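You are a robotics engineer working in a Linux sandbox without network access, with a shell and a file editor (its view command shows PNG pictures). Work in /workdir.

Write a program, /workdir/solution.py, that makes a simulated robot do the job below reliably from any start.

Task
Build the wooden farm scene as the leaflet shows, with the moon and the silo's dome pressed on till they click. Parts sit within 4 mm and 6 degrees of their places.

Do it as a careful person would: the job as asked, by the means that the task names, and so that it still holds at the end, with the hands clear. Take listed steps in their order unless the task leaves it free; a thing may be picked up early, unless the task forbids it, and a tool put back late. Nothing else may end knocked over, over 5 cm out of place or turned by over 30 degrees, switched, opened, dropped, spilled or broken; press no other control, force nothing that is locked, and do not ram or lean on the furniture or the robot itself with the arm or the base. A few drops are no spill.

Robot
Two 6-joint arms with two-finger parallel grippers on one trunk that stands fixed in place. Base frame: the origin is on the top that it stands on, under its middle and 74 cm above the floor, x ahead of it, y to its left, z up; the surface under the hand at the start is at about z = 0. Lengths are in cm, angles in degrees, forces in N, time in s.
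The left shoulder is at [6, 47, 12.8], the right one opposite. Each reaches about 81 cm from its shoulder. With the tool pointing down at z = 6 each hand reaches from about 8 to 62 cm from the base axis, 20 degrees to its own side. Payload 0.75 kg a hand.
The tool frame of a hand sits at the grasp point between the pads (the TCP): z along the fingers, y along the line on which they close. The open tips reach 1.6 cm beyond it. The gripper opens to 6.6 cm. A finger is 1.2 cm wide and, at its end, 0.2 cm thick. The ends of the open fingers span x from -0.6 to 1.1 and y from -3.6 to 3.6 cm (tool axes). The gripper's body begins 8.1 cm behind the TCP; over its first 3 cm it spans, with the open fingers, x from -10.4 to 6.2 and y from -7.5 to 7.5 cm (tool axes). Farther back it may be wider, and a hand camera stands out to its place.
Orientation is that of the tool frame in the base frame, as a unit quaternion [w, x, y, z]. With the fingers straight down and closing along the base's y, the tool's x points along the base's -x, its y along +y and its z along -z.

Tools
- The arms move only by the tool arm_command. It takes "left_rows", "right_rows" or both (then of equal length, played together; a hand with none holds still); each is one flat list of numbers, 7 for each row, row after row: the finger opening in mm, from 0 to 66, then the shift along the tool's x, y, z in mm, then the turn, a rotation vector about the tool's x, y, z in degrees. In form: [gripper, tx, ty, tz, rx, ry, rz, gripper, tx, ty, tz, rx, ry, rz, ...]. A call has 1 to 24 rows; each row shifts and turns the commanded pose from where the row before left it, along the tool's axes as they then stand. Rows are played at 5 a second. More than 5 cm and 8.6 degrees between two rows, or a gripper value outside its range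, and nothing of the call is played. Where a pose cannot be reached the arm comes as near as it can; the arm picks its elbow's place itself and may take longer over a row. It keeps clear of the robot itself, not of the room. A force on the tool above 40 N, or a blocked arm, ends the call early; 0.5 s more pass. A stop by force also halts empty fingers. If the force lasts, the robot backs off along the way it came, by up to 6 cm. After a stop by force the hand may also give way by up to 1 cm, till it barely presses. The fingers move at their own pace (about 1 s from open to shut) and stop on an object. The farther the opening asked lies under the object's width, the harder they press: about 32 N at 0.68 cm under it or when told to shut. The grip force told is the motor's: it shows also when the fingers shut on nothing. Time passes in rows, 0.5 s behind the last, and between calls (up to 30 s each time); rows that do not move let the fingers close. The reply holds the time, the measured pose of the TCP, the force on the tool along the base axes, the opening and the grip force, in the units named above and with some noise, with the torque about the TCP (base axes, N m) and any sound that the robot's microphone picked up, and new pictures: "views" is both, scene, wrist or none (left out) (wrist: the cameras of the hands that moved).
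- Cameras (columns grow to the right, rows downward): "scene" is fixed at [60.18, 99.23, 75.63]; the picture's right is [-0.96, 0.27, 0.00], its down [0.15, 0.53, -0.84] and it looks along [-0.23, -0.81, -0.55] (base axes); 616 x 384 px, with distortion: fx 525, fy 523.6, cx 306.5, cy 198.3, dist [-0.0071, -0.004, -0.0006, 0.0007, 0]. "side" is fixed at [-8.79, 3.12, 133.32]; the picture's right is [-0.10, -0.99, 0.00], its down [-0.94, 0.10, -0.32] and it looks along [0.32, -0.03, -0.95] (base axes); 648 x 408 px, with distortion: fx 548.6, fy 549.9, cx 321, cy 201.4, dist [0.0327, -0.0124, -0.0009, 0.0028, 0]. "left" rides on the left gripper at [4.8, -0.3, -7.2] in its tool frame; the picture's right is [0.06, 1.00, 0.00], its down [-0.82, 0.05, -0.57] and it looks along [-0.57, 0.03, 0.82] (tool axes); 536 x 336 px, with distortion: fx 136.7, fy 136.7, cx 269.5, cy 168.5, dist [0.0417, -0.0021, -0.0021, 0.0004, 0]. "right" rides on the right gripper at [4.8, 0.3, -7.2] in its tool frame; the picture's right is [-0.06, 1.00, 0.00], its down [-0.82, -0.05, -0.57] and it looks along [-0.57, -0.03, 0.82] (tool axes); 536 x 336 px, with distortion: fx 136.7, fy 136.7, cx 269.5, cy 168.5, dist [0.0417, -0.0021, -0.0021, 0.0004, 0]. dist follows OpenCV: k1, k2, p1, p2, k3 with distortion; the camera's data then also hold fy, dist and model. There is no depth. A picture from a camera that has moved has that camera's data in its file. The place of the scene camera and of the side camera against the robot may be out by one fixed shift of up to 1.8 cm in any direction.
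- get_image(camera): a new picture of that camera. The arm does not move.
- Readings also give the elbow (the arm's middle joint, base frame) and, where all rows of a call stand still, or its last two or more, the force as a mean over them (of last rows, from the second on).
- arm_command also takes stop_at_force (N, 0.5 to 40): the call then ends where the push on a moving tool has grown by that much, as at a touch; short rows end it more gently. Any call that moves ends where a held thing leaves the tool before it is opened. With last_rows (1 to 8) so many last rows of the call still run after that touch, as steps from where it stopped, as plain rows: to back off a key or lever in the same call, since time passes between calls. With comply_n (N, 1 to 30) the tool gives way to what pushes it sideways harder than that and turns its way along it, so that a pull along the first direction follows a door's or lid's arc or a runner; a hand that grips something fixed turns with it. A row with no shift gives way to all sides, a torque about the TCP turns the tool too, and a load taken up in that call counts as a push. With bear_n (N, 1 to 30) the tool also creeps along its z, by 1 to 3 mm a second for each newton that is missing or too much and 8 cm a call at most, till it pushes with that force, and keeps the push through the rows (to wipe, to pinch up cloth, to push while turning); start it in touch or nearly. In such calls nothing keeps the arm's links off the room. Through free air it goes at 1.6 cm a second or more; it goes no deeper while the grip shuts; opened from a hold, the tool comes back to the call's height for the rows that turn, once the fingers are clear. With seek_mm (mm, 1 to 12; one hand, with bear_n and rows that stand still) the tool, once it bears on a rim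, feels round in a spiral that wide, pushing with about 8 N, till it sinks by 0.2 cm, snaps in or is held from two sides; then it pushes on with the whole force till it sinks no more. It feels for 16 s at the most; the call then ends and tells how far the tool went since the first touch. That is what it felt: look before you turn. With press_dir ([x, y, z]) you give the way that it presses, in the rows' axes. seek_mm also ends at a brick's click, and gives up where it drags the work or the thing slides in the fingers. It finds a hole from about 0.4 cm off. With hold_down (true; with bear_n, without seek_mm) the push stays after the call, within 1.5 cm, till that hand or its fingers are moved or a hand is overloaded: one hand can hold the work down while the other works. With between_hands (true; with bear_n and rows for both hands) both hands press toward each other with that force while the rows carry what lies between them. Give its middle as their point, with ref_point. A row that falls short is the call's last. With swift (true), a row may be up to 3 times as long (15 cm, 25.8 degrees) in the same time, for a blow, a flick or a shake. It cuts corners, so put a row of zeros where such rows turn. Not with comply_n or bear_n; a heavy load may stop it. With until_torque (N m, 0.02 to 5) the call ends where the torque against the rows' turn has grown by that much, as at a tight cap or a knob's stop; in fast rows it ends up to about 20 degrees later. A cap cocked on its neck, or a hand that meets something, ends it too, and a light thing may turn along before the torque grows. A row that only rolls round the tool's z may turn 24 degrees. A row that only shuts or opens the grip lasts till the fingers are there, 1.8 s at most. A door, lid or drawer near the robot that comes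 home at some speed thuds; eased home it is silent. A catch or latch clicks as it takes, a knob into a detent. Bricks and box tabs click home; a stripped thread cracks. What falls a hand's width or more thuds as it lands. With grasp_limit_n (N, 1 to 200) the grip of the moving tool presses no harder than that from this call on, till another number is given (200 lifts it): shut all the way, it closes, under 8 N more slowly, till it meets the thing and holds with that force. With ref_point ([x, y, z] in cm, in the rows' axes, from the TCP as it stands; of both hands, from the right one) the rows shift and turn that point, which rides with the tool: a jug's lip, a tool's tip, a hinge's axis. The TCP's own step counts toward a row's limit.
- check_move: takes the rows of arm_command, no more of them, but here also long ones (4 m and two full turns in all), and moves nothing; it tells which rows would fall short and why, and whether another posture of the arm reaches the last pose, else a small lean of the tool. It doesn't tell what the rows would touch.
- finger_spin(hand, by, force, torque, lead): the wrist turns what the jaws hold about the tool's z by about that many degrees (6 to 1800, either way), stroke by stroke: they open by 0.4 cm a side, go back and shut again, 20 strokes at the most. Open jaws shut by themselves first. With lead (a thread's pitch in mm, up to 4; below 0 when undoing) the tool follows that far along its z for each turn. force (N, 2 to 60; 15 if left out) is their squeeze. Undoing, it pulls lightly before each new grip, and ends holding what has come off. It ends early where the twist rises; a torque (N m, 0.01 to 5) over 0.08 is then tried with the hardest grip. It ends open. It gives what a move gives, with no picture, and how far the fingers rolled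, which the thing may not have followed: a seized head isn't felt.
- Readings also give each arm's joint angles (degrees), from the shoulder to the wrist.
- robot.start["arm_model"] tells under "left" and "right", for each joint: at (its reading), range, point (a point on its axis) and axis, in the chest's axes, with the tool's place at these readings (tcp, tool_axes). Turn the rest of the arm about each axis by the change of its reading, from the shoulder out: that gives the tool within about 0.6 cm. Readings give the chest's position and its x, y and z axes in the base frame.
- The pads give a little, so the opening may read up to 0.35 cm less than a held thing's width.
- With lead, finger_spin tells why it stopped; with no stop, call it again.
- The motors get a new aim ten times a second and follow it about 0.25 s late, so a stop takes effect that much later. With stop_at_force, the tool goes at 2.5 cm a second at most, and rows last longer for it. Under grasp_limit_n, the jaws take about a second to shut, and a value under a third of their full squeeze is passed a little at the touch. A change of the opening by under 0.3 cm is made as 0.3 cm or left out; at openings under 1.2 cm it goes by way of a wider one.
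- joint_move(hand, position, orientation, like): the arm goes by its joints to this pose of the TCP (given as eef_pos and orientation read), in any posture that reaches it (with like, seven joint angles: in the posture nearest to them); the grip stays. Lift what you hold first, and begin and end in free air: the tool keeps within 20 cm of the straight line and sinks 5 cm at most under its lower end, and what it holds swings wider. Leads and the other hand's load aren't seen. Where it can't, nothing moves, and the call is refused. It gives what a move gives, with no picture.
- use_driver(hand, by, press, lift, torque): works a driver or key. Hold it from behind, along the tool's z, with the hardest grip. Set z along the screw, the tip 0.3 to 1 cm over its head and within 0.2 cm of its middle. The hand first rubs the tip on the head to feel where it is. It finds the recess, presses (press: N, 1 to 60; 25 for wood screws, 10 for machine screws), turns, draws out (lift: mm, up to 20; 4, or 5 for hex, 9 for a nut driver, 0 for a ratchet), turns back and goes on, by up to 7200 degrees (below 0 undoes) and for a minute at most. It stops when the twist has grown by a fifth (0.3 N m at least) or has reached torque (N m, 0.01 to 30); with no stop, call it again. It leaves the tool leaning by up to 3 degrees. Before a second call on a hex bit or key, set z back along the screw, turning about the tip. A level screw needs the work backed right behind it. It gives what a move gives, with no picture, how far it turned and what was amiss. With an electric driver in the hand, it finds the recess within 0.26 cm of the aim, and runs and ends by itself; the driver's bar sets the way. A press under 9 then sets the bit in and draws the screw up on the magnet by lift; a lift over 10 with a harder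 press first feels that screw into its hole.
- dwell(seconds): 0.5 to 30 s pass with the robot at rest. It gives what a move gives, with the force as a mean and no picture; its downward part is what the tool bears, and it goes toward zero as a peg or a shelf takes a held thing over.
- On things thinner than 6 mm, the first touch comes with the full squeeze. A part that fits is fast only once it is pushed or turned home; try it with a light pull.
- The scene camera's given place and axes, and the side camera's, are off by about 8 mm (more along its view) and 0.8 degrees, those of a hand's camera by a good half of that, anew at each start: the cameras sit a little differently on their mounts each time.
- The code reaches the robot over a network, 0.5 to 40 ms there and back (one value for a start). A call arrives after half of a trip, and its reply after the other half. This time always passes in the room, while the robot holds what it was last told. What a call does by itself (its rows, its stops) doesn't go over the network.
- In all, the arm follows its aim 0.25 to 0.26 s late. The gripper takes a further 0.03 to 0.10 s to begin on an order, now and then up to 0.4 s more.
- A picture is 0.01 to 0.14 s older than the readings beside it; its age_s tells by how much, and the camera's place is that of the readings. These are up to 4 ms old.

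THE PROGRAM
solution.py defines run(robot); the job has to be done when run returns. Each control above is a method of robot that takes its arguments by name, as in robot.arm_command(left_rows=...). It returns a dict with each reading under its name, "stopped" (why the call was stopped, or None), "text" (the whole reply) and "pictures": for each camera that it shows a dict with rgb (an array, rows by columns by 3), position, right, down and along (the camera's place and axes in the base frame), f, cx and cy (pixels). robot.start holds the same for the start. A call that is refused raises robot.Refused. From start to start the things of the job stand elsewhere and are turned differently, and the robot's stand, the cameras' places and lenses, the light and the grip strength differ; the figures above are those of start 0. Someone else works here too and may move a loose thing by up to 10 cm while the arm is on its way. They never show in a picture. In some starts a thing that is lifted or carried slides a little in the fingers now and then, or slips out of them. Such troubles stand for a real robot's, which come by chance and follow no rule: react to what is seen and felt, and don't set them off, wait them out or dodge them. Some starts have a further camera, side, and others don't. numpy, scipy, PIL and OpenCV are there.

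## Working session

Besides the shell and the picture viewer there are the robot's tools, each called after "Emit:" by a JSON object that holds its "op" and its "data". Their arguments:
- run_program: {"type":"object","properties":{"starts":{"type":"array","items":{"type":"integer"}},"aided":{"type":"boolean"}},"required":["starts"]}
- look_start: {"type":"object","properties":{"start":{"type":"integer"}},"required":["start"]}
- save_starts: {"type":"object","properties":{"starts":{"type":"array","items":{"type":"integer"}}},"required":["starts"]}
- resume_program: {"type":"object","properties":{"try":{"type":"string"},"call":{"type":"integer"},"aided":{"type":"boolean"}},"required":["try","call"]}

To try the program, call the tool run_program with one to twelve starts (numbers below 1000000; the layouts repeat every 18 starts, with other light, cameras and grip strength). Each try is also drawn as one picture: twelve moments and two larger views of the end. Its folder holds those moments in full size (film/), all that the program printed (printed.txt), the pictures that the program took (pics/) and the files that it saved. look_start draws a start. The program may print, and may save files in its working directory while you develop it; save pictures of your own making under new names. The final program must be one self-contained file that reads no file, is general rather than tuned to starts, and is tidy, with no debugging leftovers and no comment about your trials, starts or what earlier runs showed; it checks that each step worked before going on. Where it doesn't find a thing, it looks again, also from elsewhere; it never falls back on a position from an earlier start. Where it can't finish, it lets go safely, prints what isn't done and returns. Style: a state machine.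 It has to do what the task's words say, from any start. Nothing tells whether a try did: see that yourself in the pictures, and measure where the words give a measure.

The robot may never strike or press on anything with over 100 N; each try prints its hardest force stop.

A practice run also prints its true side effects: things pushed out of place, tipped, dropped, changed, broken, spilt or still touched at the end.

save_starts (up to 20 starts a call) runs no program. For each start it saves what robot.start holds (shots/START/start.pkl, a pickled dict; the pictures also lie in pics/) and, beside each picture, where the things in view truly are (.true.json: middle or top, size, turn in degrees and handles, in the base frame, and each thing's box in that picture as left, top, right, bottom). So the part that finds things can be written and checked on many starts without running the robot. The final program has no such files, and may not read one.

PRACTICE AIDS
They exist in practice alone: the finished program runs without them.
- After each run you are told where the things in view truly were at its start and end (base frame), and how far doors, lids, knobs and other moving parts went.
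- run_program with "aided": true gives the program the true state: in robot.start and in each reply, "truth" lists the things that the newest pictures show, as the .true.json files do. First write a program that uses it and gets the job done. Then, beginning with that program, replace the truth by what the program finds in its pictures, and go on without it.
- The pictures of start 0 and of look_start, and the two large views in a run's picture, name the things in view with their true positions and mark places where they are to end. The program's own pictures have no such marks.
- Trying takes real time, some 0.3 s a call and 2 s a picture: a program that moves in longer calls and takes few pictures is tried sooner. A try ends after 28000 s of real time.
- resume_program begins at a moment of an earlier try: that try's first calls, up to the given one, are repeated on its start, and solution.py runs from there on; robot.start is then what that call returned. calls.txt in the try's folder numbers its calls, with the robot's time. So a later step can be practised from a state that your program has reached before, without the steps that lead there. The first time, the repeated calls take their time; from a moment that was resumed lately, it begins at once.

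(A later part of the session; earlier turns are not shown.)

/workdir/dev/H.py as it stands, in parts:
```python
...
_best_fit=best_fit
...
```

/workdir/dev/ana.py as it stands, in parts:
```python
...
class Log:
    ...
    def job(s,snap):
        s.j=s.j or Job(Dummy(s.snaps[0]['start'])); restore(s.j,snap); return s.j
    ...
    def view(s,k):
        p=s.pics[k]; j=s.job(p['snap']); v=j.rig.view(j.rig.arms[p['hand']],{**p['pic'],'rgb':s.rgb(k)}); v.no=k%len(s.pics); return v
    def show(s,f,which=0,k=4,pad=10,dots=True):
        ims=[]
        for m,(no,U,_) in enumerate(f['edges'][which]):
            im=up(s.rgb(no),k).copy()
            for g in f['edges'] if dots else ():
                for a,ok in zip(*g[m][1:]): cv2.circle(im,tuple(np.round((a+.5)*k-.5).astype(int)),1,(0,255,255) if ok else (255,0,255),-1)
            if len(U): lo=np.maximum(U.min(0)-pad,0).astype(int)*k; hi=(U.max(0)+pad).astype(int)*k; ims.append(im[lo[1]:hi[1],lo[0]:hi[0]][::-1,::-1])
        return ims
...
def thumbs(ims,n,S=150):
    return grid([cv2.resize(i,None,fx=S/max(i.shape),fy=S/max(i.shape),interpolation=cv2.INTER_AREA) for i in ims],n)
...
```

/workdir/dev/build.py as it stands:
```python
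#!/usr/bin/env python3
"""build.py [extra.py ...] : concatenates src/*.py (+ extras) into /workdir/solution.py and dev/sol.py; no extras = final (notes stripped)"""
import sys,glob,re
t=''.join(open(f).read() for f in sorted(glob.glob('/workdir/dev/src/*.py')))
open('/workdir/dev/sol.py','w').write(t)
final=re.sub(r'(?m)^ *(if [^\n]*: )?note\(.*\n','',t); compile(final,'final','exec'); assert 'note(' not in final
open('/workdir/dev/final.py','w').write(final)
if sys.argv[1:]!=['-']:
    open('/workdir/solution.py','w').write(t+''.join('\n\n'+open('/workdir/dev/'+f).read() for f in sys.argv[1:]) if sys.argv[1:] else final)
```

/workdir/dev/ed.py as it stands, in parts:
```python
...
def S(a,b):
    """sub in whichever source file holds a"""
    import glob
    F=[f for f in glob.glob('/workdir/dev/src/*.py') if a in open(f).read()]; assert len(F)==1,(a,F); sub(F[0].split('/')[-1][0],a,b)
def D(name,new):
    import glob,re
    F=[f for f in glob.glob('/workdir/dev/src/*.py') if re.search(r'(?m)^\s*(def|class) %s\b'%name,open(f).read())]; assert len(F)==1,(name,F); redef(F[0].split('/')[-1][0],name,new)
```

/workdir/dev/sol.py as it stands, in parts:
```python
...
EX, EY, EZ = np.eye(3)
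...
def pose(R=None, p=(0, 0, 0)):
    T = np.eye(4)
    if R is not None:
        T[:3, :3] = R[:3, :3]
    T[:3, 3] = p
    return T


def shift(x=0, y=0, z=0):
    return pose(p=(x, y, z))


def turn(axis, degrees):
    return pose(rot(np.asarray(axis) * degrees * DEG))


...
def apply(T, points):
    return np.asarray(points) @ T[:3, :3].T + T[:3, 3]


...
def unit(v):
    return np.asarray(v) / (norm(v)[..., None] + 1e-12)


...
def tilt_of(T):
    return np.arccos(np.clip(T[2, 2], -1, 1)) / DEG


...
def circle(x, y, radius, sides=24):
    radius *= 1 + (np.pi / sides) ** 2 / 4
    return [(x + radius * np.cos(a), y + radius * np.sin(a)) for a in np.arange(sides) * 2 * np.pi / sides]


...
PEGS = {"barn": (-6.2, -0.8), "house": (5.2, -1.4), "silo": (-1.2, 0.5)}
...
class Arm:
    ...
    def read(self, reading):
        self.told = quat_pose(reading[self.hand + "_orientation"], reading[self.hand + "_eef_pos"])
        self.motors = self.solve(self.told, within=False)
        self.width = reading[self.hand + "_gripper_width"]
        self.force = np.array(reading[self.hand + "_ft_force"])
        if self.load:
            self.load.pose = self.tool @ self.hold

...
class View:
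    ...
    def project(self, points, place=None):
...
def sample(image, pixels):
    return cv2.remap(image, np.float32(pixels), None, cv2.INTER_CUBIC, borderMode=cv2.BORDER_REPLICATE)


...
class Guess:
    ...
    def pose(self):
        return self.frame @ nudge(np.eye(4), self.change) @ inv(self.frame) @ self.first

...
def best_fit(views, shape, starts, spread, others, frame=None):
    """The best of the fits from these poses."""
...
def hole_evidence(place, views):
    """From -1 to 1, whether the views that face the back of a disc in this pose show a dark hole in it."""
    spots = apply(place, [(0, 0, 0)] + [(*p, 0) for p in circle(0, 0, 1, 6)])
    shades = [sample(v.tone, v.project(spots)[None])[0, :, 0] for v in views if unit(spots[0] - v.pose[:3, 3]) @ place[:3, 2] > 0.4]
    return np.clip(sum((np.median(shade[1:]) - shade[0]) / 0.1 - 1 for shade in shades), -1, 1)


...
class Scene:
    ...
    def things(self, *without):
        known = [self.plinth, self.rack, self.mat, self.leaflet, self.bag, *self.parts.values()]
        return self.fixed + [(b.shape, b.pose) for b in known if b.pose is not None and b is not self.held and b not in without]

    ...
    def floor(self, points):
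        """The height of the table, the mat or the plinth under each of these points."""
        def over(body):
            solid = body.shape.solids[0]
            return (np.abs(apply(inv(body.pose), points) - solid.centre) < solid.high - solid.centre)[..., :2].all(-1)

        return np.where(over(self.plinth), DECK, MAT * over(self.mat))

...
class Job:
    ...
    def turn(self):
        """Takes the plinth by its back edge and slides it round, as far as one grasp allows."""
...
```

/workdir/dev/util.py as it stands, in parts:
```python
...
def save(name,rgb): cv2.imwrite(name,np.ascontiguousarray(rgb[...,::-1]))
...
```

```bash
cd /workdir/dev; sed -n 1,280p src/d_see.py; sed -n 322,338p src/d_see.py
```

```text
# ---------------------------------------------------------------- seeing

# Each colour as the mean and the spread of log brightness, log red/green and log blue/green.
COLOURS = {
    "grass": ((4.55, -0.49, -0.74), (0.35, 0.09, 0.14)),
    "fir": ((4.0, -0.43, -0.7), (0.27, 0.15, 0.14)),
    "moss": ((4.15, -0.3, -0.74), (0.3, 0.12, 0.12)),
    "pine": ((3.95, -0.42, -0.43), (0.3, 0.18, 0.1)),
    "lime": ((4.35, 0.05, -1.28), (0.3, 0.07, 0.25)),
    "teal": ((4.42, -0.78, 0.0), (0.35, 0.28, 0.08)),
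    "navy": ((3.8, 0.01, 0.28), (0.3, 0.07, 0.09)),
    "red": ((4.35, 1.0, -0.3), (0.4, 0.19, 0.12)),
    "maroon": ((4.27, 0.63, -0.33), (0.35, 0.11, 0.11)),
    "soil": ((4.1, 0.8, -0.42), (0.35, 0.18, 0.12)),
    "orange": ((4.45, 0.75, -0.85), (0.3, 0.14, 0.18)),
    "bark": ((3.7, 0.5, -0.5), (0.3, 0.18, 0.2)),
    "hole": ((3.8, -0.1, -0.6), (0.35, 0.25, 0.25)),
    "black": ((3.75, 0.06, -0.1), (0.3, 0.08, 0.1)),
    "slate": ((4.27, 0.04, 0.0), (0.27, 0.045, 0.06)),
    "grey": ((4.68, 0.06, -0.07), (0.35, 0.055, 0.07)),
    "white": ((5.1, 0.08, -0.15), (0.3, 0.05, 0.07)),
    "cream": ((5.36, 0.04, -0.12), (0.25, 0.05, 0.07)),
    "sand": ((5.1, 0.19, -0.43), (0.25, 0.06, 0.07)),
    "wood": ((4.8, 0.25, -0.42), (0.4, 0.1, 0.14)),
    "mat": ((4.75, 0.2, -0.275), (0.25, 0.03, 0.04)),
    "table": ((5.15, 0.13, -0.215), (0.22, 0.022, 0.035)),
}

# The resemblance from which a part counts as found for want of a better match, and as plainly found.
LIKE, PLAIN = 0.45, 0.62
# The pixels within which a fit looks for edges, round by round: by contrast alone, or by colour first.
APPROACHES = (3, 3, 2, 1.5), (8, 5, 3, 2, 1.5)


def likeness(tone, colour, distinct=False, shaded=False):
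    """From 0 to 1, how much these tones look like colour: if distinct, rather than like the ground; if shaded, in any light."""
    def off(name):
        apart, spread = tone - COLOURS[name][0], np.array(COLOURS[name][1])
        if shaded:
            spread = spread + np.clip(-apart[..., :1], 0.1, 1) * [0.3, 0.06, 0.08]
        return ((apart / spread) ** 2).sum(-1)

    if colour not in COLOURS:
        return np.zeros(tone.shape[:-1])
    own = off(colour)
    alike = 1 / (1 + (own / 9) ** 3)
    return alike / (1 + np.exp(np.clip(own - np.minimum(off("mat"), off("table")) + 3, -40, 40) / 2)) if distinct else alike


class View:
    """A picture from a hand's camera; screens are the bodies of the robot that may hide things in it."""

    def __init__(self, picture, place, screens, tint=0, slack=(0.04, 0.15)):
        self.pose, self.screens, self.slack = place, screens, slack
        self.focal = np.array([picture["f"], picture.get("fy", picture["f"])])
        self.middle = np.array([picture["cx"], picture["cy"]]) - 0.5
        self.bend = np.array(picture.get("dist", np.zeros(5)), float)
        rgb = np.float32(picture["rgb"])
        self.size = np.array(rgb.shape[1::-1])
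        self.light = cv2.GaussianBlur((rgb / 255) ** 2, (0, 0), 0.5)
        r, g, b = np.moveaxis(np.log(cv2.GaussianBlur(rgb, (0, 0), 0.6) + 10), 2, 0)
        self.tone = np.float32(np.dstack([(r + g + b) / 3, r - g, b - g]) - tint)

    def project(self, points, place=None):
        local = apply(inv(self.pose if place is None else place), points)
        x, y = np.moveaxis(local[..., :2] / np.maximum(local[..., 2:], 0.01), -1, 0)
        k1, k2, p1, p2, k3 = self.bend
        far = np.maximum(1, np.hypot(x, y) / 3)
        x, y = x / far, y / far
        r = x * x + y * y
        grow = 1 + r * (k1 + r * (k2 + r * k3))
        return self.middle + self.focal * np.stack([x * grow + 2 * p1 * x * y + p2 * (r + 2 * x * x),
                                                    y * grow + p1 * (r + 2 * y * y) + 2 * p2 * x * y], -1)

    def rays(self, pixels):
        flat = cv2.undistortPoints(((pixels - self.middle) / self.focal).reshape(-1, 1, 2), np.eye(3), self.bend)
        return unit(np.insert(flat.reshape(-1, 2), 2, 1, axis=1)) @ self.pose[:3, :3].T

    def inside(self, pixels, border=4):
        return ((pixels > border) & (pixels < self.size - 1 - border)).all(-1)


def sample(image, pixels):
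    return cv2.remap(image, np.float32(pixels), None, cv2.INTER_CUBIC, borderMode=cv2.BORDER_REPLICATE)


def distance(points, bodies):
    return np.min([solid.distance(apply(inv(T), points)) for shape, T in bodies for solid in shape.solids], 0)


def unhidden(eye, points, bodies, grow=0.08):
    free = np.ones(len(points), bool)
    if len(points):
        middle = points.mean(0)
        way, size = middle - eye, norm(points - middle).max()
        for shape, T in bodies:
            to = apply(T, shape.centre) - eye
            if norm(to - way * np.clip(to @ way / (way @ way), 0, 1)) < shape.radius + size + 2 * grow:
                start, rays = apply(inv(T), eye), (points - eye) @ T[:3, :3]
                for solid in shape.solids:
                    free &= (1 - solid.entry(start, rays, grow)) * norm(rays) < 0.25
    return free


class Edges:
    """The edges of a shape that a camera at place should show, and what its picture has near them."""

    def __init__(self, view, place, shape, T, others, step=2):
        self.view, self.place = view, place
        eye = apply(inv(T), place[:3, 3])
        rays = shape.points - eye
        facing = (shape.normals * rays[:, None]).sum(2) < 0
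        outline = facing[:, 0] != facing[:, 1]
        i = np.flatnonzero(outline | (facing[:, 0] & shape.marked))
        at = view.project(apply(T, shape.points[i]), place)
        along = (view.project(apply(T, shape.points[i] + 0.01 * shape.along[i]), place) - at) / 0.01
        keep = view.inside(at)
        keep &= np.diff(np.floor(np.cumsum(norm(along) * shape.length[i] * keep) / step), prepend=0) > 0
        i, at, along = i[keep], at[keep], along[keep]
        self.world = apply(T, shape.points[i])
        keep = unhidden(place[:3, 3], self.world, view.screens, 0.15) & unhidden(place[:3, 3], self.world, others)
        for number, solid in enumerate(shape.solids):
            keep &= (shape.owner[i] == number) | (solid.entry(eye, rays[i], -0.005) > 0.995)
        i, self.at, self.world = i[keep], at[keep], self.world[keep]
        self.own, self.outline = shape.points[i], outline[i]
        onward = np.where(outline[i, None], shape.normals[i].sum(1), shape.inward[i, 1])
        across = unit(along[keep] @ [[0, 1], [-1, 0]])
        way = ((view.project(apply(T, self.own + 0.01 * onward), place) - self.at) * across).sum(1)
        self.across = across * np.where(way < 0, -1, 1)[:, None]
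        self.before = shape.colours[i, 1 - facing[i, 0]]
        self.beyond = np.where(outline[i], "", shape.colours[i, 1])
        self.boldness = np.where(self.before == self.beyond, 0.25, 1)

    def evidence(self, steps, distinct=False):
        tone = sample(self.view.tone, self.at[:, None] + steps[:, None] * self.across[:, None])
        found = np.zeros((2, *tone.shape[:2]))
        for side, colours in enumerate((self.before, self.beyond)):
            for colour in set(colours):
                found[side, colours == colour] = likeness(tone[colours == colour], colour, distinct, not distinct)
        return found

    def match_colour(self, reach):
        """Finds, across each edge, where the one colour gives way to the other."""
        steps = np.arange(-14.5, 15) * reach / 10
        before, beyond = self.evidence(steps, True)
        total = np.cumsum(np.pad(before - beyond, ((0, 0), (1, 0))), 1)
        drop = (2 * total[:, 5:-5] - total[:, :-10] - total[:, 10:]) / 5
        places = np.arange(-10, 11) * reach / 10
        best = (drop * np.exp(-0.3 * (places / reach) ** 2)).argmax(1)
        self.miss, self.weight = places[best], drop[np.arange(len(best)), best].clip(0, 1) ** 2

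    def match_contrast(self, reach):
        """Finds, across each edge, the steepest change that has the right colour beside it."""
        steps = np.arange(-reach - 1.5, reach + 1.6, 0.5)
        line = self.at[:, None] + steps[:, None] * self.across[:, None]
        light = sum(sample(self.view.light, line + k * (self.across @ [[0, 1], [-1, 0]])[:, None]) for k in (-0.8, 0, 0.8)) / 3
        shade = 255 * np.sqrt(light.clip(0))
        slope, contrast = norm(light[:, 3:] - light[:, :-3]), norm(shade[:, 4:-1] - shade[:, 1:-4])
        places = steps[1:-4] + 0.75
        (inner, _), (outer, beyond) = self.evidence(places - 1.5), self.evidence(places + 1.5)
        right = np.maximum(inner, beyond)
        right = np.where((self.before == self.beyond)[:, None], inner * beyond, right * (1 - 0.5 * outer * inner))
        peak = (slope[:, 1:-1] >= slope[:, 2:]) & (slope[:, 1:-1] > slope[:, :-2])
        merit = peak * np.sqrt(contrast) * (0.15 + right) * np.exp(-0.5 * (places / reach) ** 2)
        row, best = np.arange(len(merit)), merit.argmax(1)
        a, b, c = (slope[row, best + k] for k in range(3))
        self.miss = places[best] + 0.25 * np.clip((a - c) / (a - 2 * b + c - 1e-6), -1, 1)
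        self.weight = peak[row, best] * np.clip((contrast[row, best] - 5) / 15, 0, 1) * np.clip(0.15 + 1.5 * right[row, best], 0, 1)

    def match(self, reach):
        self.miss = self.weight = np.zeros(len(self.at))
        if len(self.at):
            (self.match_colour if reach > 3 else self.match_contrast)(reach)
        return self

    @property
    def borne_out(self):
        return (self.boldness * self.weight / (1 + (self.left / 0.8) ** 4)).sum()

    def rates(self):
        """The pixels across each edge for a cm along each base axis."""
        moved = self.view.project(self.world + 1e-3 * np.eye(3)[:, None], self.place)
        return ((moved - self.at) * self.across).sum(2).T / 1e-3


class Guess:
    """Where a shape is thought to be, and by how many cm and degrees that may be out in the axes of frame."""

    def __init__(self, shape, place, spread, frame=None):
        self.shape, self.first, self.change = shape, place, np.zeros(6)
        self.frame = shift(*place[:3, 3]) if frame is None else frame
        self.spread = np.array(spread) * [1, 1, 1, DEG, DEG, DEG] + 1e-6
        self.edges = []

    @property
    def pose(self):
        return self.frame @ nudge(np.eye(4), self.change) @ inv(self.frame) @ self.first

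    @property
    def expected(self):
        return sum(edges.boldness.sum() for edges in self.edges)

    @property
    def borne_out(self):
        return sum(edges.borne_out for edges in self.edges)

    @property
    def quality(self):
        """The share of the expected edges that the pictures bear out."""
        return self.borne_out / (self.expected + 5)


def fit(views, guesses, others, reaches, step=2, places=None):
    """Moves the guesses, and the cameras within their slack, till the edges agree. Returns the cameras' places."""
    spread = np.concatenate([g.spread for g in guesses] + [np.repeat(v.slack, 3) * [1, 1, 1, DEG, DEG, DEG] for v in views])
    places = places or [view.pose for view in views]
    state = np.concatenate([g.change for g in guesses] + [gap(place, view.pose) for place, view in zip(places, views)])
    for reach in reaches:
        blocks, found = [], []
        for k, guess in enumerate(guesses):
            rest = [(g.shape, g.pose) for g in guesses if g is not guess] + list(others)
            guess.edges = [Edges(v, place, guess.shape, guess.pose, rest, step).match(reach) for v, place in zip(views, places)]
            pivot, axes = apply(guess.frame, guess.change[:3]), guess.frame[:3, :3]
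            for m, edges in enumerate(guess.edges, len(guesses)):
                rates, block = edges.rates(), np.zeros((len(edges.at), len(state)))
                block[:, 6 * k:6 * k + 6] = np.hstack([rates @ axes, np.cross(edges.world - pivot, rates) @ axes])
                block[:, 6 * m:6 * m + 6] = -np.hstack([rates, np.cross(edges.world - edges.place[:3, 3], rates)])
                blocks.append(block)
                found.append(edges)
        J, change = np.vstack(blocks), np.zeros(len(state))
        miss, weight = np.concatenate([e.miss for e in found]), np.concatenate([e.weight for e in found])
        for scale in np.maximum(0.4, reach * np.array([1, 0.7, 0.5, 0.35, 0.3])):
            trust = weight / (1 + ((miss - J @ change) / scale) ** 2) ** 2 / max(0.6, reach / 4) ** 2
            H = J.T @ (J * trust[:, None]) + np.diag(spread ** -2)
            change = np.linalg.solve(H, J.T @ (trust * miss) - state / spread ** 2)
        state = state + change
        for edges, block in zip(found, blocks):
            edges.left = edges.miss - block @ change
        for k, guess in enumerate(guesses):
            guess.change = state[6 * k:6 * k + 6]
        places = [nudge(view.pose, d) for view, d in zip(views, state.reshape(-1, 6)[len(guesses):])]
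    return places


def best_fit(views, shape, starts, spread, others, frame=None):
    """The best of the fits from these poses."""
    guesses = []
    for start, reaches in itertools.product(starts, APPROACHES):
        guesses.append(Guess(shape, start, spread, shift(*apply(start, shape.centre)) if frame is None else frame))
        fit(views, guesses[-1:], others, reaches)
    return max(guesses, key=lambda guess: guess.quality)


def hole_evidence(place, views):
    """From -1 to 1, whether the views that face the back of a disc in this pose show a dark hole in it."""
    spots = apply(place, [(0, 0, 0)] + [(*p, 0) for p in circle(0, 0, 1, 6)])
    shades = [sample(v.tone, v.project(spots)[None])[0, :, 0] for v in views if unit(spots[0] - v.pose[:3, 3]) @ place[:3, 2] > 0.4]
    return np.clip(sum((np.median(shade[1:]) - shade[0]) / 0.1 - 1 for shade in shades), -1, 1)


def refind(part, place, views, others):
    """Fits a part near this pose, whichever way up it is: resting level, unless the views tell otherwise."""
    def merit(guess):
        sunk = max(0, -0.3 - apply(guess.pose, part.shape.corners)[:, 2].min())
        hole = 0.2 * hole_evidence(guess.pose, views) if part.name == "moon" else 0
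        return guess.expected * (guess.quality - 0.3 - sunk + hole + 0.02 * guess.pose[2, 2])

    spread = 1, 1, 0.3, 5, 5, 10
    free = max((best_fit(views, part.shape, [place @ flip], spread, others) for flip in part.flips), key=merit)
    if free.quality < 0.7:
        starts = [shift(*way * 1.2 * axis) @ free.pose for axis in np.eye(3) for way in (1, -1)]
        free = max(free, best_fit(views, part.shape, starts, spread, others), key=merit)
    if tilt_of(free.pose) > 8 or part.name in RACK or part.name in HOLES:
        return free
    flat = best_fit(views, part.shape, [level(free.pose, free.pose[2, 3])], (1, 1, 0.3, 0.4, 0.4, 10), others)
    return flat if flat.quality > free.quality - 0.04 else free


def rests(part):
    """The poses in which a part lies still with its middle over the origin, the upright one first."""
    hulls = [ConvexHull(solid.corners) for solid in part.shape.solids]
    weight = np.average([solid.corners.mean(0) for solid in part.shape.solids], 0, [hull.volume for hull in hulls])
    planes = np.unique(ConvexHull(part.shape.corners).equations.round(4), axis=0)
    found, kinds = [], []
    for *down, offset in planes[np.argsort(planes[:, 2])]:
        under = weight - np.multiply(down, weight @ down + offset)
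        down = np.array([np.hypot(*down[:2]), 0, down[2]] if part.round else down)
        if (planes[:, :3] @ under + planes[:, 3]).max() < 0.01 and all(norm(down - other) > 0.4 for other in kinds):
            kinds.append(down)
            axis = np.cross(down, -EZ)
            T = pose(rot((unit(axis) if norm(axis) > 1e-3 else EY) * np.arccos(np.clip(-down[2], -1, 1))))
            found.append(shift(*-apply(T, part.shape.centre)[:2], -offset) @ T)
    return found
```

```bash
cd /workdir/dev; cat H.py | head -70; sed -n '/^class Solid/,/^class Shape/p' src/a_base.py; cat src/g_scene.py | sed -n 1,110p
```

```text
# dev harness
import pickle, time, sys, traceback, base64
np.set_printoptions(suppress=True, linewidth=220, precision=2)
DEGS=np.array([1,1,1,DEG,DEG,DEG]); OUT=None; JOB=None; PICS=[]; FITS=[]; MOVES=[]; CALLS=[0]; TRUTH=[]
def note(*a):
    print(*[f'{x:.2f}' if isinstance(x,(float,np.floating)) else x for x in a],file=OUT or sys.stdout,flush=True)
class Spy:
    def __init__(s,r): s.r=r; s.start=r.start; s.Refused=r.Refused; s.last=None
    def __getattr__(s,n):
        def f(**k):
            if globals().get('WEAK') and n=='arm_command' and JOB.state is State.SQUEEZE: k['grasp_limit_n']=200 if list(k.values())[0][0] else WEAK
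            CALLS[0]+=1; r=getattr(s.r,n)(**k); s.last=r
            odd=[l for l in r['text'].split('\n') if l.strip() and not l.startswith(('time_s','left_','right_','chest','picture','left joints','right joints'))] if n!='get_image' else []
            if odd: MOVES.append(('text',CALLS[0],odd))
            if r.get('stopped'): note('STOPPED',CALLS[0],r['stopped'])
            return r
        return f
def snapshot(j):
    s=j.scene; nm=lambda p:p and p.name
    return dict(calls=CALLS[0],state=j.state.name,part=nm(j.part),held=nm(s.held),bodies={k:getattr(s,k).pose for k in('plinth','rack','mat','leaflet','bag')},
      parts={n:{k:v for k,v in vars(p).items() if k in('pose','seated','clicked','faced')} for n,p in s.parts.items()},
      arms={a.hand:{k:(nm(v) if k=='load' else v and vars(v) if k=='grasp' else v) for k,v in vars(a).items()} for a in j.arms})
def restore(j,d):
    j.calibrated=True; s=j.scene; P=s.parts; CALLS[0]=d['calls']; j.state=State[d['state']]; j.part=P.get(d['part']); s.held=P.get(d['held']); s.unseen=s.unseen[:1] if d['state']=='SURVEY' else []
    for k,v in d['bodies'].items(): getattr(s,k).pose=v
    for n,v in d['parts'].items(): vars(P[n]).update(v)
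    for a in j.arms: vars(a).update(d['arms'][a.hand]); a.load=P.get(a.load); a.grasp=Grasp(a.grasp['tool'],a.grasp['pinch']) if isinstance(a.grasp,dict) else None
_fit=fit
def fit(views,guesses,*a,**k):
    r=_fit(views,guesses,*a,**k)
    if sys._getframe(1).f_code.co_name not in('search','attempt','best_fit'): keep(guesses)
    return r
_best_fit=best_fit
def best_fit(*a,**k):
    g=_best_fit(*a,**k); keep([g]); return g
def keep(guesses):
        FITS.append(dict(calls=CALLS[0],by=sys._getframe(2).f_code.co_name,part=JOB and JOB.part and JOB.part.name,poses=[g.pose for g in guesses],
          edges=[[(getattr(e.view,'no',-1),np.float32(e.at+e.across*(e.miss-e.left)[:,None]),(e.weight>.3)&(abs(e.left)<.8)) for e in g.edges] for g in guesses]))
def make(robot,resume=None,cls=None):
    global JOB,OUT
    OUT=open('notes.txt','w'); spy=Spy(robot)
    if resume:
        d=pickle.loads(base64.b64decode(resume)); spy.start=d['start']; spy.joint_move=lambda **k:None
    j=JOB=(cls or Job)(spy); rig=j.rig; spy.__dict__.pop('joint_move',None)
    if resume: restore(j,d)
    view,follow=rig.view,rig.follow
    def v(arm,picture=None,**k):
        if picture is None:
            r=spy.get_image(camera=arm.hand); picture=r['pictures'][arm.hand]; TRUTH.append((CALLS[0],r.get('truth')))
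        w=view(arm,picture,**k); w.no=len(PICS)
        PICS.append(dict(calls=CALLS[0],hand=arm.hand,pic={**picture,'rgb':cv2.imencode('.jpg',picture['rgb'],[cv2.IMWRITE_JPEG_QUALITY,98,cv2.IMWRITE_JPEG_SAMPLING_FACTOR,cv2.IMWRITE_JPEG_SAMPLING_FACTOR_444])[1]},snap=snapshot(j))); return w
    def f(arm,path,blind=False,*a,**k):
        try: follow(arm,path,blind,*a,**k)
        finally:
            p=arm.load; MOVES.append(('move',CALLS[0],j.state.name,arm.hand,blind,arm.lag,arm.q-arm.meant,arm.force,arm.width,gap(inv(p.goal)@p.pose,np.eye(4))/DEGS if p is not None and hasattr(p,'seat') else None,arm.aim,arm.motors,arm.drag,arm.q,p is not None))
    rig.view,rig.follow=v,f
    return j
def drive(j,until=lambda j:False,then=None):
    snaps=[]; st={k:v for k,v in j.rig.robot.start.items() if k not in('truth','arm_model','text')}; st['pictures']={h:{k:v for k,v in st['pictures'][h].items() if k!='rgb'} for h in HANDS}
    try:
        while True:
            snaps.append({**snapshot(j),'start':st})
            if j.state is State.DONE or until(j): break
            if j.state is State.GIVE_UP and j.part and not any(a.load for a in j.arms) and j.part.name!='sky':
                note('SKIP',j.part.name)
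                for p in j.parts.values():
                    if p is j.part or p.carrier is j.part: p.seated=True; p.pose=shift(z=-50) if p.pose is None else p.pose; p.carrier=Body(None,p.carrier.pose if p.carrier.pose is not None else np.eye(4)); p.carrier.carrier=p; p.clicked=True
                j.state=State.CHOOSE
            if j.state in(State.CARRY,State.HAND_OVER) and j.part.name in globals().get('DROP',()):
                DROP.remove(j.part.name); a=j.take.arm; rs=np.random.default_rng(CALLS[0]); note('NB DROP',j.part.name)
class Solid:
    """A convex body, used to find what is hidden and what would collide."""

    def __init__(self, corners):
        hull = ConvexHull(corners)
        planes = np.unique(hull.equations.round(5), axis=0)
        self.corners = np.asarray(corners, float)[hull.vertices]
        self.normals, self.offsets = planes[:, :3], planes[:, 3]
        self.low, self.high = self.corners.min(0), self.corners.max(0)
        self.centre = (self.low + self.high) / 2
        self.radius = norm(self.corners - self.centre).max()
        skin, pitch = [self.corners], np.clip(self.radius / 12, 0.35, 1.5)
        for face, k in itertools.product(range(len(hull.simplices)), range(3)):
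            if face < hull.neighbors[face, k] and hull.equations[face, :3] @ hull.equations[hull.neighbors[face, k], :3] < 0.999:
                a, b = hull.points[np.delete(hull.simplices[face], k)]
                skin.append(np.linspace(a, b, int(norm(b - a) / pitch) + 2))
        skin = np.vstack(skin)
        self.skin = skin[np.unique((skin / (0.8 * pitch)).round(), axis=0, return_index=True)[1]]

    def distance(self, points):
        beyond = norm(np.maximum(np.maximum(self.low - points, points - self.high), 0))
        facing = (points @ self.normals.T + self.offsets).max(1)
        return np.where(beyond > 0, np.maximum(beyond, facing), facing)

    def nearest(self, points, enough):
        """The least distance of these points, where it is under enough."""
        beyond = norm(np.maximum(np.maximum(self.low - points, points - self.high), 0))
        points = points[beyond <= max(enough, 0)]
        return self.distance(points).min() if len(points) else enough

    def entry(self, eye, rays, grow=0.0):
        """The share of each ray after which it enters the body; inf where it misses."""
        first = np.full(len(rays), np.inf)
        to = self.centre - eye
        near = np.flatnonzero(to @ to - (rays @ to) ** 2 / (rays * rays).sum(1) < (self.radius + 2 * grow + 0.1) ** 2)
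        if len(near):
            rate = rays[near] @ self.normals.T + 1e-12
            t = (grow - self.normals @ eye - self.offsets) / rate
            enter = np.where(rate < 0, t, 0).max(1).clip(0)
            leave = np.where(rate > 0, t, np.inf).min(1)
            first[near] = np.where(enter < leave, enter, np.inf)
        return first


class Shape:


# ---------------------------------------------------------------- what stands where

SQUARE = 8
BUILDING_SITE = np.array([33, 0.5, DECK])


class Scene:
    """What is known of the things on the table. unseen is room that has not been looked at yet."""

    def __init__(self):
        self.plinth = Body(plinth_shape())
        self.parts = kit(self.plinth)
        self.rack, self.mat, self.leaflet, self.bag = (Body(shape) for shape in (rack_shape(), *table_things()))
        self.fixed, self.held = fixtures(), None
        self.unseen = [(Shape().box(width, depth, 0, height, "table", at).done(50), np.eye(4)) for *at, width, depth, height in
                       ((40, 0, 72, 80, 10), (80, 0, 40, 200, 30), (45, 0, 60, 90, 17), (25, -66, 120, 10, 80))]

    def things(self, *without):
        known = [self.plinth, self.rack, self.mat, self.leaflet, self.bag, *self.parts.values()]
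        return self.fixed + [(b.shape, b.pose) for b in known if b.pose is not None and b is not self.held and b not in without]

    def bodies(self):
        return self.things() + self.unseen

    @property
    def missing(self):
        return [part for part in self.parts.values() if part.pose is None]

    def move(self, body, place):
        """Notes a new pose for a body and for all that is seated on it."""
        for part in self.parts.values():
            if part.seated and part.carrier is body:
                self.move(part, place @ inv(body.pose) @ part.pose)
        body.pose = place

    def refind_plinth(self, views):
        """Fits the plinth, with all that stands on it, where it was or else round about; tells whether it is found."""
        plinth, built = self.plinth, [part for part in self.parts.values() if part.seated]
        whole, others = Shape(), self.things(plinth, *built)
        for body in (plinth, *built):
            whole.join(body.shape, inv(plinth.pose) @ body.pose)
        guesses = [best_fit(views, whole.done(), [level(plinth.pose, DECK)], (1, 1, 0.03, 0.1, 0.1, 5), others)]
        for x, y in [(0, 0), *circle(0, 0, 5, 6), *circle(0, 0, 10, 12)] if guesses[0].quality < 0.55 else ():
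            guesses.append(Guess(whole, shift(x, y) @ guesses[0].first, (3, 3, 0.03, 0.1, 0.1, 15)))
            fit(views, guesses[-1:], others, (30, 20, 12, 8, 5, 3, 2, 1.5), 3)
        best = max(guesses, key=lambda guess: guess.quality)
        note("plinth", guesses[0].quality, best.quality, gap(best.pose, plinth.pose) / DEGS)
        found = best.quality > LIKE and best.expected > 80
        if found:
            self.move(plinth, best.pose)
        return found

    def floor(self, points):
        """The height of the table, the mat or the plinth under each of these points."""
        def over(body):
            solid = body.shape.solids[0]
            return (np.abs(apply(inv(body.pose), points) - solid.centre) < solid.high - solid.centre)[..., :2].all(-1)

        return np.where(over(self.plinth), DECK, MAT * over(self.mat))

    def ground(self, *without, pitch=0.7):
        """Points of the floor on which nothing is known to stand."""
        points = np.mgrid[3:68:pitch, -52:48:pitch, 0:1.0].reshape(3, -1).T
        points[:, 2] = self.floor(points)
        return points[distance(points + 0.8 * EZ, self.things(*without)) > 0.3]

    def identify(self, views, least):
        """Finds in these views the parts that have no pose, the plainest first."""
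        found, fresh = {part: (1, None) for part in self.missing}, set()
        while found:
            part = max(found, key=lambda p: max(found[p][0], least * (p not in fresh)))
            if part not in fresh:
                found[part] = search(part, views, self.ground(self.rack), self.things())
                fresh.add(part)
            elif found[part][0] < least:
                break
            else:
                note("found", part.name, found[part][0], len(views), found[part][1][:3, 3], round(tilt_of(found[part][1])))
                merit, part.pose = found.pop(part)
                part.doubtful = merit < PLAIN
                fresh = {p for p in fresh & set(found) if found[p][0] > 0.7 and norm(apply(found[p][1], p.shape.centre) - part.centre) > 3}

    def clearings(self, part):
        """Poses in which a part would rest free on level ground, not behind the plinth; the last spot suits the left arm."""
        points = self.ground(part, pitch=3)
        room = distance(points + EZ, self.things(part, self.mat)[1:]) - part.shape.radius
        mat = self.mat.shape.solids[0]
        rim = np.abs((np.abs(apply(inv(self.mat.pose), points) - mat.centre) - (mat.high - mat.centre))[:, :2].max(1))
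        merit = np.minimum(room, 5) - norm(points - (28, -24, 0)) / 12
        x, y, z = apply(inv(self.plinth.pose), points).T
        swept = np.minimum(np.hypot(x, y), norm(points - BUILDING_SITE)) < self.plinth.shape.radius + part.shape.radius + 2
        barred = swept if abs(self.askew) > SQUARE else (z > -1) | ((y > 8) & (np.abs(x) < 22))
        merit[(room < 1.5) | (rim < part.shape.radius) | barred] = -np.inf
        spots = []
        while len(spots) < 5 and np.isfinite(merit.max()):
            spots.append(points[merit.argmax()])
            merit[(norm(points - spots[-1]) < 7) | ((len(spots) == 4) & (points[:, 1] < -8))] = -np.inf
        stable = rests(part)[1:2] if part.name in HOLES else rests(part)[:None if tilt_of(part.pose) > 45 else 1]
        return [shift(*spot) @ turn(EZ, yaw) @ rest for rest in stable for spot in spots for yaw in range(0, 360, 15)]

    @property
    def askew(self):
        """By how many degrees the plinth has to turn to face the same way as the boards."""
        return wrap(yaw_of(self.rack.pose) - yaw_of(self.plinth.pose))

    def swing(self):
        """The poses through which the plinth best slides to face the robot, and the loose parts that are in its way."""
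        def room(body, yaw, centres):
```

```bash
cd /workdir/dev; ls -d ../runs/0{36,40,41,50,51}_* | wc -l; ls ../runs/036_start72 ../runs/051_start118; cat > fl.py <<'E'
from ana import *
import sys
out=[]
for d in sorted(sum((glob.glob(f'/workdir/runs/{r}_start*') for r in sys.argv[2:]),[])):
    if not glob.glob(d+'/log.pkl'): continue
    L=Log(d.split('/')[-1]+'/'[:0]) if True else None
    if L.dir!=d: continue
    for a,b in zip(L.snaps,L.snaps[1:]):
        if a['state']=='LOCATE' and b['state']=='PLAN' and a['part'] in('barn','house','silo','moon'):
            ks=[k for k,p in enumerate(L.pics) if a['calls']<p['calls']<=b['calls']]
            views=[L.view(k) for k in ks]; j=L.job(b); p=j.part; others=j.scene.things(p); row=[]
            for flip in p.flips:
                g=_best_fit(views,p.shape,[p.pose@flip],(1,1,.3,5,5,10),others)
                low=apply(g.pose,p.shape.corners)[:,2].min(); fl=float(j.scene.floor(p.centre))
                m=g.expected*(g.quality-.3-max(0,-.3-low)+(.2*hole_evidence(g.pose,views) if p.name=='moon' else 0)+.02*g.pose[2,2])
                row.append((m,g.quality,g.expected,low-fl,tilt_of(g.pose),g.pose))
            out.append((d.split('/')[-1],p.name,b['calls'],ks,fl,row))
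pickle.dump(out,open(sys.argv[1],'wb'))
E
(python3 fl.py fa.pkl 036 040 041 & python3 fl.py fb.pkl 050 051; wait); cat > t2.py <<'E'
import pickle,numpy as np
o=pickle.load(open('fa.pkl','rb'))+pickle.load(open('fb.pkl','rb'))
for n in('barn','house','silo','moon'):
    r=[(x[5][0][0]-max(y[0] for y in x[5][1:]),x) for x in o if x[1]==n]; r.sort(key=lambda t:t[0])
    print(n,len(r),np.percentile([t[0] for t in r],[5,25,50]).round(1),'low',np.percentile([t[1][5][0][3] for t in r],[0,5,50,95,100]).round(2))
    for m,x in r[:6]:
        b=max(x[5][1:],key=lambda y:y[0]); print('  ',x[0],x[2],x[4],np.round(x[5][0][:5],2),np.round(b[:5],2))
E
python3 -c "
import numpy as np; np.set_printoptions(suppress=True,linewidth=200); exec(open('t2.py').read())"
```

```text
57
../runs/036_start72:
calls.txt
film
film.png
log.pkl
log0000.pkl
log0150.pkl
log0300.pkl
notes.txt
pics
printed.txt
solution.py

../runs/051_start118:
calls.txt
film
film.png
log.pkl
log0000.pkl
log0150.pkl
notes.txt
pics
printed.txt
solution.pyTraceback (most recent call last):
  File "/workdir/dev/fl.py", line 13, in <module>
    g=_best_fit(views,p.shape,[p.pose@flip],(1,1,.3,5,5,10),others)
      ^^^^^^^^^
NameError: name '_best_fit' is not defined. Did you mean: 'best_fit'?
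Traceback (most recent call last):
  File "/workdir/dev/fl.py", line 13, in <module>
    g=_best_fit(views,p.shape,[p.pose@flip],(1,1,.3,5,5,10),others)
      ^^^^^^^^^
NameError: name '_best_fit' is not defined. Did you mean: 'best_fit'?
Traceback (most recent call last):
  File "<string>", line 2, in <module>
    import numpy as np; np.set_printoptions(suppress=True,linewidth=200); exec(open('t2.py').read())
                                                                          ~~~~^^^^^^^^^^^^^^^^^^^^^^
  File "<string>", line 2, in <module>
    import numpy as np; np.set_printoptions(suppress=True,linewidth=200); exec(open('t2.py').read())
                  ^^^^^^^^^^^^^^^^^^^
FileNotFoundError: [Errno 2] No such file or directory: 'fa.pkl'
```

```bash
cd /workdir/dev; sed -i 's/_best_fit/best_fit/; s/            out.append/            FITS.clear(); out.append/' fl.py; export OMP_NUM_THREADS=1 OPENBLAS_NUM_THREADS=1; (python3 fl.py fa.pkl 036 040 041 & python3 fl.py fb.pkl 050 051; wait); python3 -c "
import numpy as np; np.set_printoptions(suppress=True,linewidth=200); exec(open('t2.py').read())"
```

```text
barn 74 [ 8.6 12.3 17.4] low [-0.77 -0.22 -0.08  0.1   0.18]
   051_start118 609 0.6 [ 86.26   0.79 185.    -0.77 179.2 ] [104.72   0.76 228.     0.02  89.84]
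   050_start104 142 0.6 [129.74   0.85 229.    -0.13   0.44] [121.96   0.84 227.25  -0.12  90.06]
   041_start96 116 0.6 [127.71   0.84 226.5   -0.03   0.38] [119.3    0.82 230.75  -0.03  89.84]
   040_start89 721 0.6 [128.94   0.84 228.5   -0.13   0.67] [120.51   0.84 225.    -0.13  89.65]
   040_start87 809 0.6 [137.2    0.88 228.5   -0.13   0.32] [128.55   0.87 225.    -0.12  89.84]
   051_start123 666 0.6 [130.43   0.85 227.    -0.13   0.22] [121.11   0.84 224.75  -0.12  89.88]
house 61 [13.3 19.7 22. ] low [-0.31 -0.24 -0.07  0.25  0.3 ]
   051_start116 680 0.0 [100.69   0.76 210.     0.2    9.41] [ 88.72   0.74 210.5   -0.28 170.56]
   036_start75 512 0.6 [101.77   0.82 187.25   0.03   0.71] [ 89.07   0.8  187.5   -0.74 179.25]
   051_start120 681 0.6 [ 93.83   0.81 176.    -0.04   0.16] [ 81.06   0.75 189.5   -0.83 179.79]
   050_start108 570 0.6 [114.31   0.83 208.25   0.29   1.28] [100.99   0.81 208.    -0.49 178.71]
   036_start73 530 0.0 [ 98.86   0.76 206.75   0.22  14.62] [ 85.43   0.72 215.5   -0.2  165.41]
   040_start91 475 0.0 [114.6    0.83 207.75   0.21  14.66] [100.26   0.79 214.75  -0.2  165.42]
silo 61 [0.3 6.7 9.3] low [-0.71 -0.59  0.    0.13  0.24]
   040_start89 217 0.0 [-16.79   0.56 147.5   -0.68  92.41] [-15.79   0.59 134.    -0.71  88.53]
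   040_start89 225 0.0 [-20.96   0.5  139.5   -0.65  91.62] [-20.15   0.49 139.25  -0.63  88.19]
   040_start89 241 0.0 [ 10.07   0.53 148.    -0.46  91.3 ] [ 10.59   0.57 140.75  -0.5   88.1 ]
   040_start89 233 0.0 [-15.89   0.6  151.5   -0.71  84.41] [-16.17   0.56 163.5   -0.65  95.01]
   041_start96 604 0.6 [ 84.79   0.8  163.75   0.04   0.35] [ 81.58   0.83 161.25  -0.65 179.58]
   051_start116 741 0.6 [ 91.91   0.82 168.75   0.02   0.82] [ 87.32   0.84 166.5   -0.65 179.19]
moon 66 [29.8 34.5 36.9] low [-0.48 -0.34 -0.2  -0.01  0.34]
   051_start123 211 0.6 [ 47.88   0.71 111.5   -0.28   2.76] [ 19.88   0.68 126.25  -0.29 179.48]
   036_start75 217 0.0 [35.07  0.74 76.25 -0.24  2.43] [  6.67   0.58 108.25  -0.22 179.36]
   040_start92 226 0.6 [ 51.52   0.72 116.5   -0.15   3.35] [ 22.69   0.69 132.5   -0.15 179.3 ]
   040_start84 217 0.0 [33.04  0.74 71.75 -0.23  2.63] [  3.39   0.56  95.5   -0.23 179.42]
   041_start97 215 0.0 [28.07  0.85 53.   -0.34  2.78] [ -2.05   0.53  68.5   -0.34 178.44]
   040_start88 325 0.0 [30.47  0.69 74.75 -0.2   2.26] [  0.13   0.52 111.    -0.14 179.64]
```

```bash
cd /workdir/dev; cat > t3.py <<'E'
from ana import *
o=pickle.load(open('fa.pkl','rb'))+pickle.load(open('fb.pkl','rb'))
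top=dict(barn=3.6,house=4,silo=6); res=[]; L=None
for d,n,c,ks,fl,row in o:
    if n=='moon': continue
    if not L or not L.dir.endswith(d): L=Log(d)
    views=[L.view(k) for k in ks]; rr=[]
    for r in row:
        T=r[5]@shift(z=top[n]); spots=apply(T,[(0,0,.4)]+[(*p,0) for p in circle(0,0,1,6)]); e=[]
        for v in views:
            f=unit(v.pose[:3,3]-spots[0])@T[:3,2]
            if f>.4:
                t=sample(v.tone,v.project(spots)[None])[0]; e.append([f,*(t[0]-np.median(t[1:],0))])
        rr.append(np.array(e).reshape(-1,4))
    res.append((d,n,c,rr,[r[:5] for r in row]))
pickle.dump(res,open('fc.pkl','wb'))
for n in top:
    A=np.vstack([r[3][0] for r in res if r[1]==n]); B=np.vstack([x for r in res if r[1]==n for x in r[3][1:]])
    print(n,len(A),len(B)); print(np.percentile(A[:,1:],[0,2,10,50,90,98,100],axis=0).T); print(np.percentile(B[:,1:],[0,2,10,50,90,98,100],axis=0).T if len(B) else '')
print([(r[3],np.array(r[4])) for r in res if r[0]=='051_start118' and r[2]==609])
E
python3 t3.py
```

```text
barn 146 44
[[ 0.25  0.33  0.41  0.62  0.73  0.77  0.88]
 [-0.91 -0.89 -0.88 -0.78 -0.59 -0.5  -0.49]
 [-0.16 -0.15 -0.13 -0.05  0.01  0.03  0.03]]
[[-1.16 -0.63 -0.08  0.01  0.23  0.53  0.72]
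 [-0.86 -0.76 -0.27 -0.06 -0.    0.06  0.2 ]
 [-0.05 -0.03 -0.02  0.02  0.06  0.15  0.18]]
house 124 0
[[-0.48 -0.36 -0.3  -0.16 -0.08 -0.03 -0.01]
 [ 0.    0.07  0.09  0.11  0.13  0.14  0.15]
 [-0.25 -0.25 -0.23 -0.19 -0.16 -0.14 -0.13]]

silo 112 2
[[-0.49 -0.43 -0.35 -0.16 -0.03  0.04  0.07]
 [ 0.01  0.09  0.12  0.16  0.17  0.19  0.2 ]
 [-0.37 -0.36 -0.35 -0.31 -0.26 -0.25 -0.02]]
[[-0.03 -0.03 -0.02 -0.01 -0.   -0.   -0.  ]
 [ 0.01  0.01  0.01  0.02  0.02  0.02  0.02]
 [-0.05 -0.05 -0.04 -0.03 -0.01 -0.01 -0.01]]
[([array([], shape=(0, 4), dtype=float64), array([[ 0.58,  0.39, -0.31,  0.07]]), array([[ 0.71,  0.72, -0.86,  0.02],
       [ 0.69,  0.5 , -0.75, -0.05]]), array([], shape=(0, 4), dtype=float64)], array([[ 86.26,   0.79, 185.  ,  -0.77, 179.2 ],
       [104.72,   0.76, 228.  ,   0.02,  89.84],
       [ 97.3 ,   0.86, 167.25,  -0.02,   0.61],
       [ 95.75,   0.82, 183.5 ,   0.  ,  90.15]]))]
```

```bash
cd /workdir/dev; cat > t1.py <<'E'
from ana import *
L=Log('051_start118')
o=[x for x in pickle.load(open('fb.pkl','rb')) if x[0]=='051_start118' and x[2]==609][0]
views=[L.view(k) for k in o[3]]; j=L.job([s for s in L.snaps if s['calls']==609][0]); p=j.part; ims=[]
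for flip in p.flips:
    g=best_fit(views,p.shape,[p.pose@flip],(1,1,.3,5,5,10),j.scene.things(p)); print(g.expected,g.quality,[len(e.at) for e in g.edges],apply(g.pose,p.bulk.centre)); ims+=L.show(FITS[-1])
save('o.png',thumbs(ims[::2]+ims[1::2],4,220))
E
python3 t1.py
```

```text
185.0 0.7862925296679978 [119, 138] [52.78 13.52  2.44]
228.0 0.7592548695591538 [155, 160] [52.78 13.54  2.46]
167.25 0.8617634688973006 [126, 129] [52.76 13.49  2.41]
183.5 0.8218380616948042 [123, 131] [52.77 13.52  2.44]
```

View /workdir/dev/o.png

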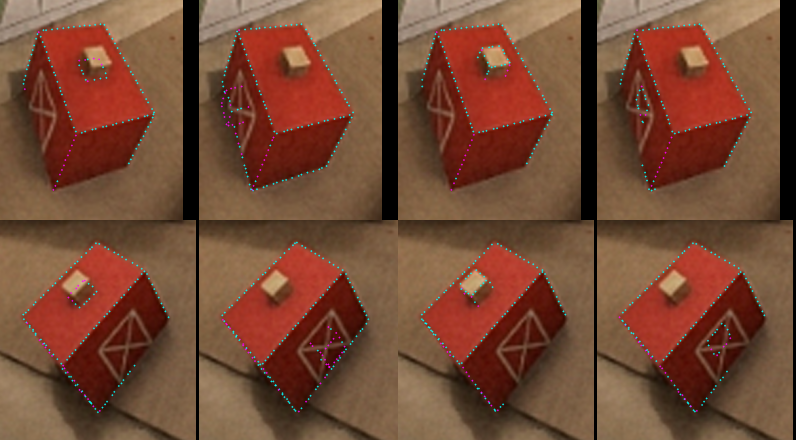

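```bash
cd /workdir/dev; cat > e1.py <<'E'
from ed import *
S('''# The fingers can hold the plinth''','''# The end that tells which way up a part is, the height of the peg or hole on it, and by how much at least its tone stands out.
ENDS = {"moon": (turn(EX, 180), 0, (-0.1, 0, 0)), "barn": (shift(z=3.6), 0.4, (0, -0.33, 0)),
        "house": (shift(z=4), 0.4, (0, 0.05, -0.08)), "silo": (shift(z=6), 0.4, (0, 0.07, -0.13))}
# The fingers can hold the plinth''')
D('hole_evidence','''def end_evidence(part, place, views):
    """For each view that faces the telling end of a part in this pose, up to 1 if it shows the peg or the hole, and -1 if not."""
    end, height, contrast = (np.array(entry) for entry in ENDS[part.name])
    face = place @ end
    spots = apply(face, [(0, 0, height)] + [(*p, 0) for p in circle(0, 0, 1, 6)])
    tones = [sample(v.tone, v.project(spots)[None])[0] for v in views if unit(v.pose[:3, 3] - spots[0]) @ face[:3, 2] > 0.4]
    return sum(np.clip((tone[0] - np.median(tone[1:], 0)) @ contrast / (contrast @ contrast) - 1, -1, 1) for tone in tones)
''')
S('''        hole = 0.2 * hole_evidence(guess.pose, views) if part.name == "moon" else 0
        return guess.expected * (guess.quality - 0.3 - sunk + hole + 0.02 * guess.pose[2, 2])''','''        ends = end_evidence(part, guess.pose, views) if part.name in ENDS else 0
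        return guess.expected * (guess.quality - 0.3 - sunk + 0.02 * guess.pose[2, 2]) + 25 * ends''')
S('''2 if name in (*PEGS, "moon") else 1''','''2 if name in ENDS else 1''')
E
python3 e1.py; grep -n hole_evidence src/*; python3 build.py -; sed -i 's/+(.2\*hole_evidence(g.pose,views) if p.name==.moon. else 0)+.02\*g.pose\[2,2\])/+.02*g.pose[2,2])+25*end_evidence(p,g.pose,views)/' fl.py; export OMP_NUM_THREADS=1 OPENBLAS_NUM_THREADS=1; (python3 fl.py fa.pkl 036 040 041 & python3 fl.py fb.pkl 050 051; wait); python3 -c "
import numpy as np; np.set_printoptions(suppress=True,linewidth=200); exec(open('t2.py').read())"
```

```text
barn 74 [53.4 60.3 63.4] low [-0.77 -0.22 -0.08  0.1   0.18]
   051_start118 609 0.6 [ 86.26   0.79 185.    -0.77 179.2 ] [147.3    0.86 167.25  -0.02   0.61]
   051_start118 847 0.0 [130.26   0.91 222.25  -0.07 179.54] [115.88   0.85 211.25   0.71  89.66]
   041_start97 672 0.6 [166.59   0.87 221.25  -0.28   0.82] [119.2    0.84 220.    -0.26  90.82]
   036_start79 736 0.6 [164.56   0.83 232.    -0.11   0.65] [114.01   0.8  229.5   -0.1   90.6 ]
   051_start119 688 0.6 [171.     0.84 227.    -0.06   0.29] [116.05   0.82 223.    -0.03  90.24]
   050_start115 690 0.6 [162.18   0.85 218.25  -0.13   0.32] [106.73   0.78 220.75  -0.12  90.31]
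house 61 [63.3 68.2 71.8] low [-0.31 -0.24 -0.07  0.25  0.3 ]
   051_start116 680 0.0 [150.69   0.76 210.     0.2    9.41] [ 88.72   0.74 210.5   -0.28 170.56]
   036_start75 512 0.6 [151.77   0.82 187.25   0.03   0.71] [ 89.07   0.8  187.5   -0.74 179.25]
   051_start120 681 0.6 [143.83   0.81 176.    -0.04   0.16] [ 81.06   0.75 189.5   -0.83 179.79]
   050_start108 570 0.6 [164.31   0.83 208.25   0.29   1.28] [100.99   0.81 208.    -0.49 178.71]
   036_start73 530 0.0 [148.86   0.76 206.75   0.22  14.62] [ 85.43   0.72 215.5   -0.2  165.41]
   040_start91 475 0.0 [164.6    0.83 207.75   0.21  14.66] [100.26   0.79 214.75  -0.2  165.42]
silo 61 [ 0.3 56.4 58.5] low [-0.71 -0.59  0.    0.13  0.24]
   040_start89 225 0.0 [-41.79   0.5  139.5   -0.65  91.62] [-20.15   0.49 139.25  -0.63  88.19]
   040_start89 217 0.0 [-34.65   0.56 147.5   -0.68  92.41] [-15.79   0.59 134.    -0.71  88.53]
   040_start89 241 0.0 [ 10.07   0.53 148.    -0.46  91.3 ] [ 10.59   0.57 140.75  -0.5   88.1 ]
   040_start89 233 0.0 [-15.89   0.6  151.5   -0.71  84.41] [-16.17   0.56 163.5   -0.65  95.01]
   040_start89 209 0.0 [  7.18   0.57 141.    -0.52  88.25] [-15.53   0.54 145.75  -0.53  91.88]
   040_start89 201 0.0 [ -1.34   0.58 137.25  -0.59  89.27] [-43.17   0.57 146.5   -0.71  91.57]
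moon 66 [51.4 57.5 60.8] low [-0.48 -0.34 -0.2  -0.01  0.34]
   041_start95 230 0.0 [ 63.88   0.83 116.25   0.34   2.37] [ 20.9    0.72 135.75   0.29 179.73]
   050_start104 247 0.0 [42.61  0.75 90.75 -0.25  3.89] [ -1.74   0.58 135.    -0.23 179.49]
   040_start88 282 0.0 [ 34.58   0.58 114.    -0.03  10.27] [-15.89   0.53 129.    -0.06 171.12]
   040_start92 226 0.6 [ 51.52   0.72 116.5   -0.15   3.35] [  0.38   0.69 132.5   -0.15 179.3 ]
   051_start120 292 0.0 [37.67  0.7  90.75 -0.14  0.82] [-14.44   0.57 111.5   -0.22 179.64]
   051_start123 211 0.6 [ 47.88   0.71 111.5   -0.28   2.76] [ -4.87   0.68 126.25  -0.29 179.48]
```

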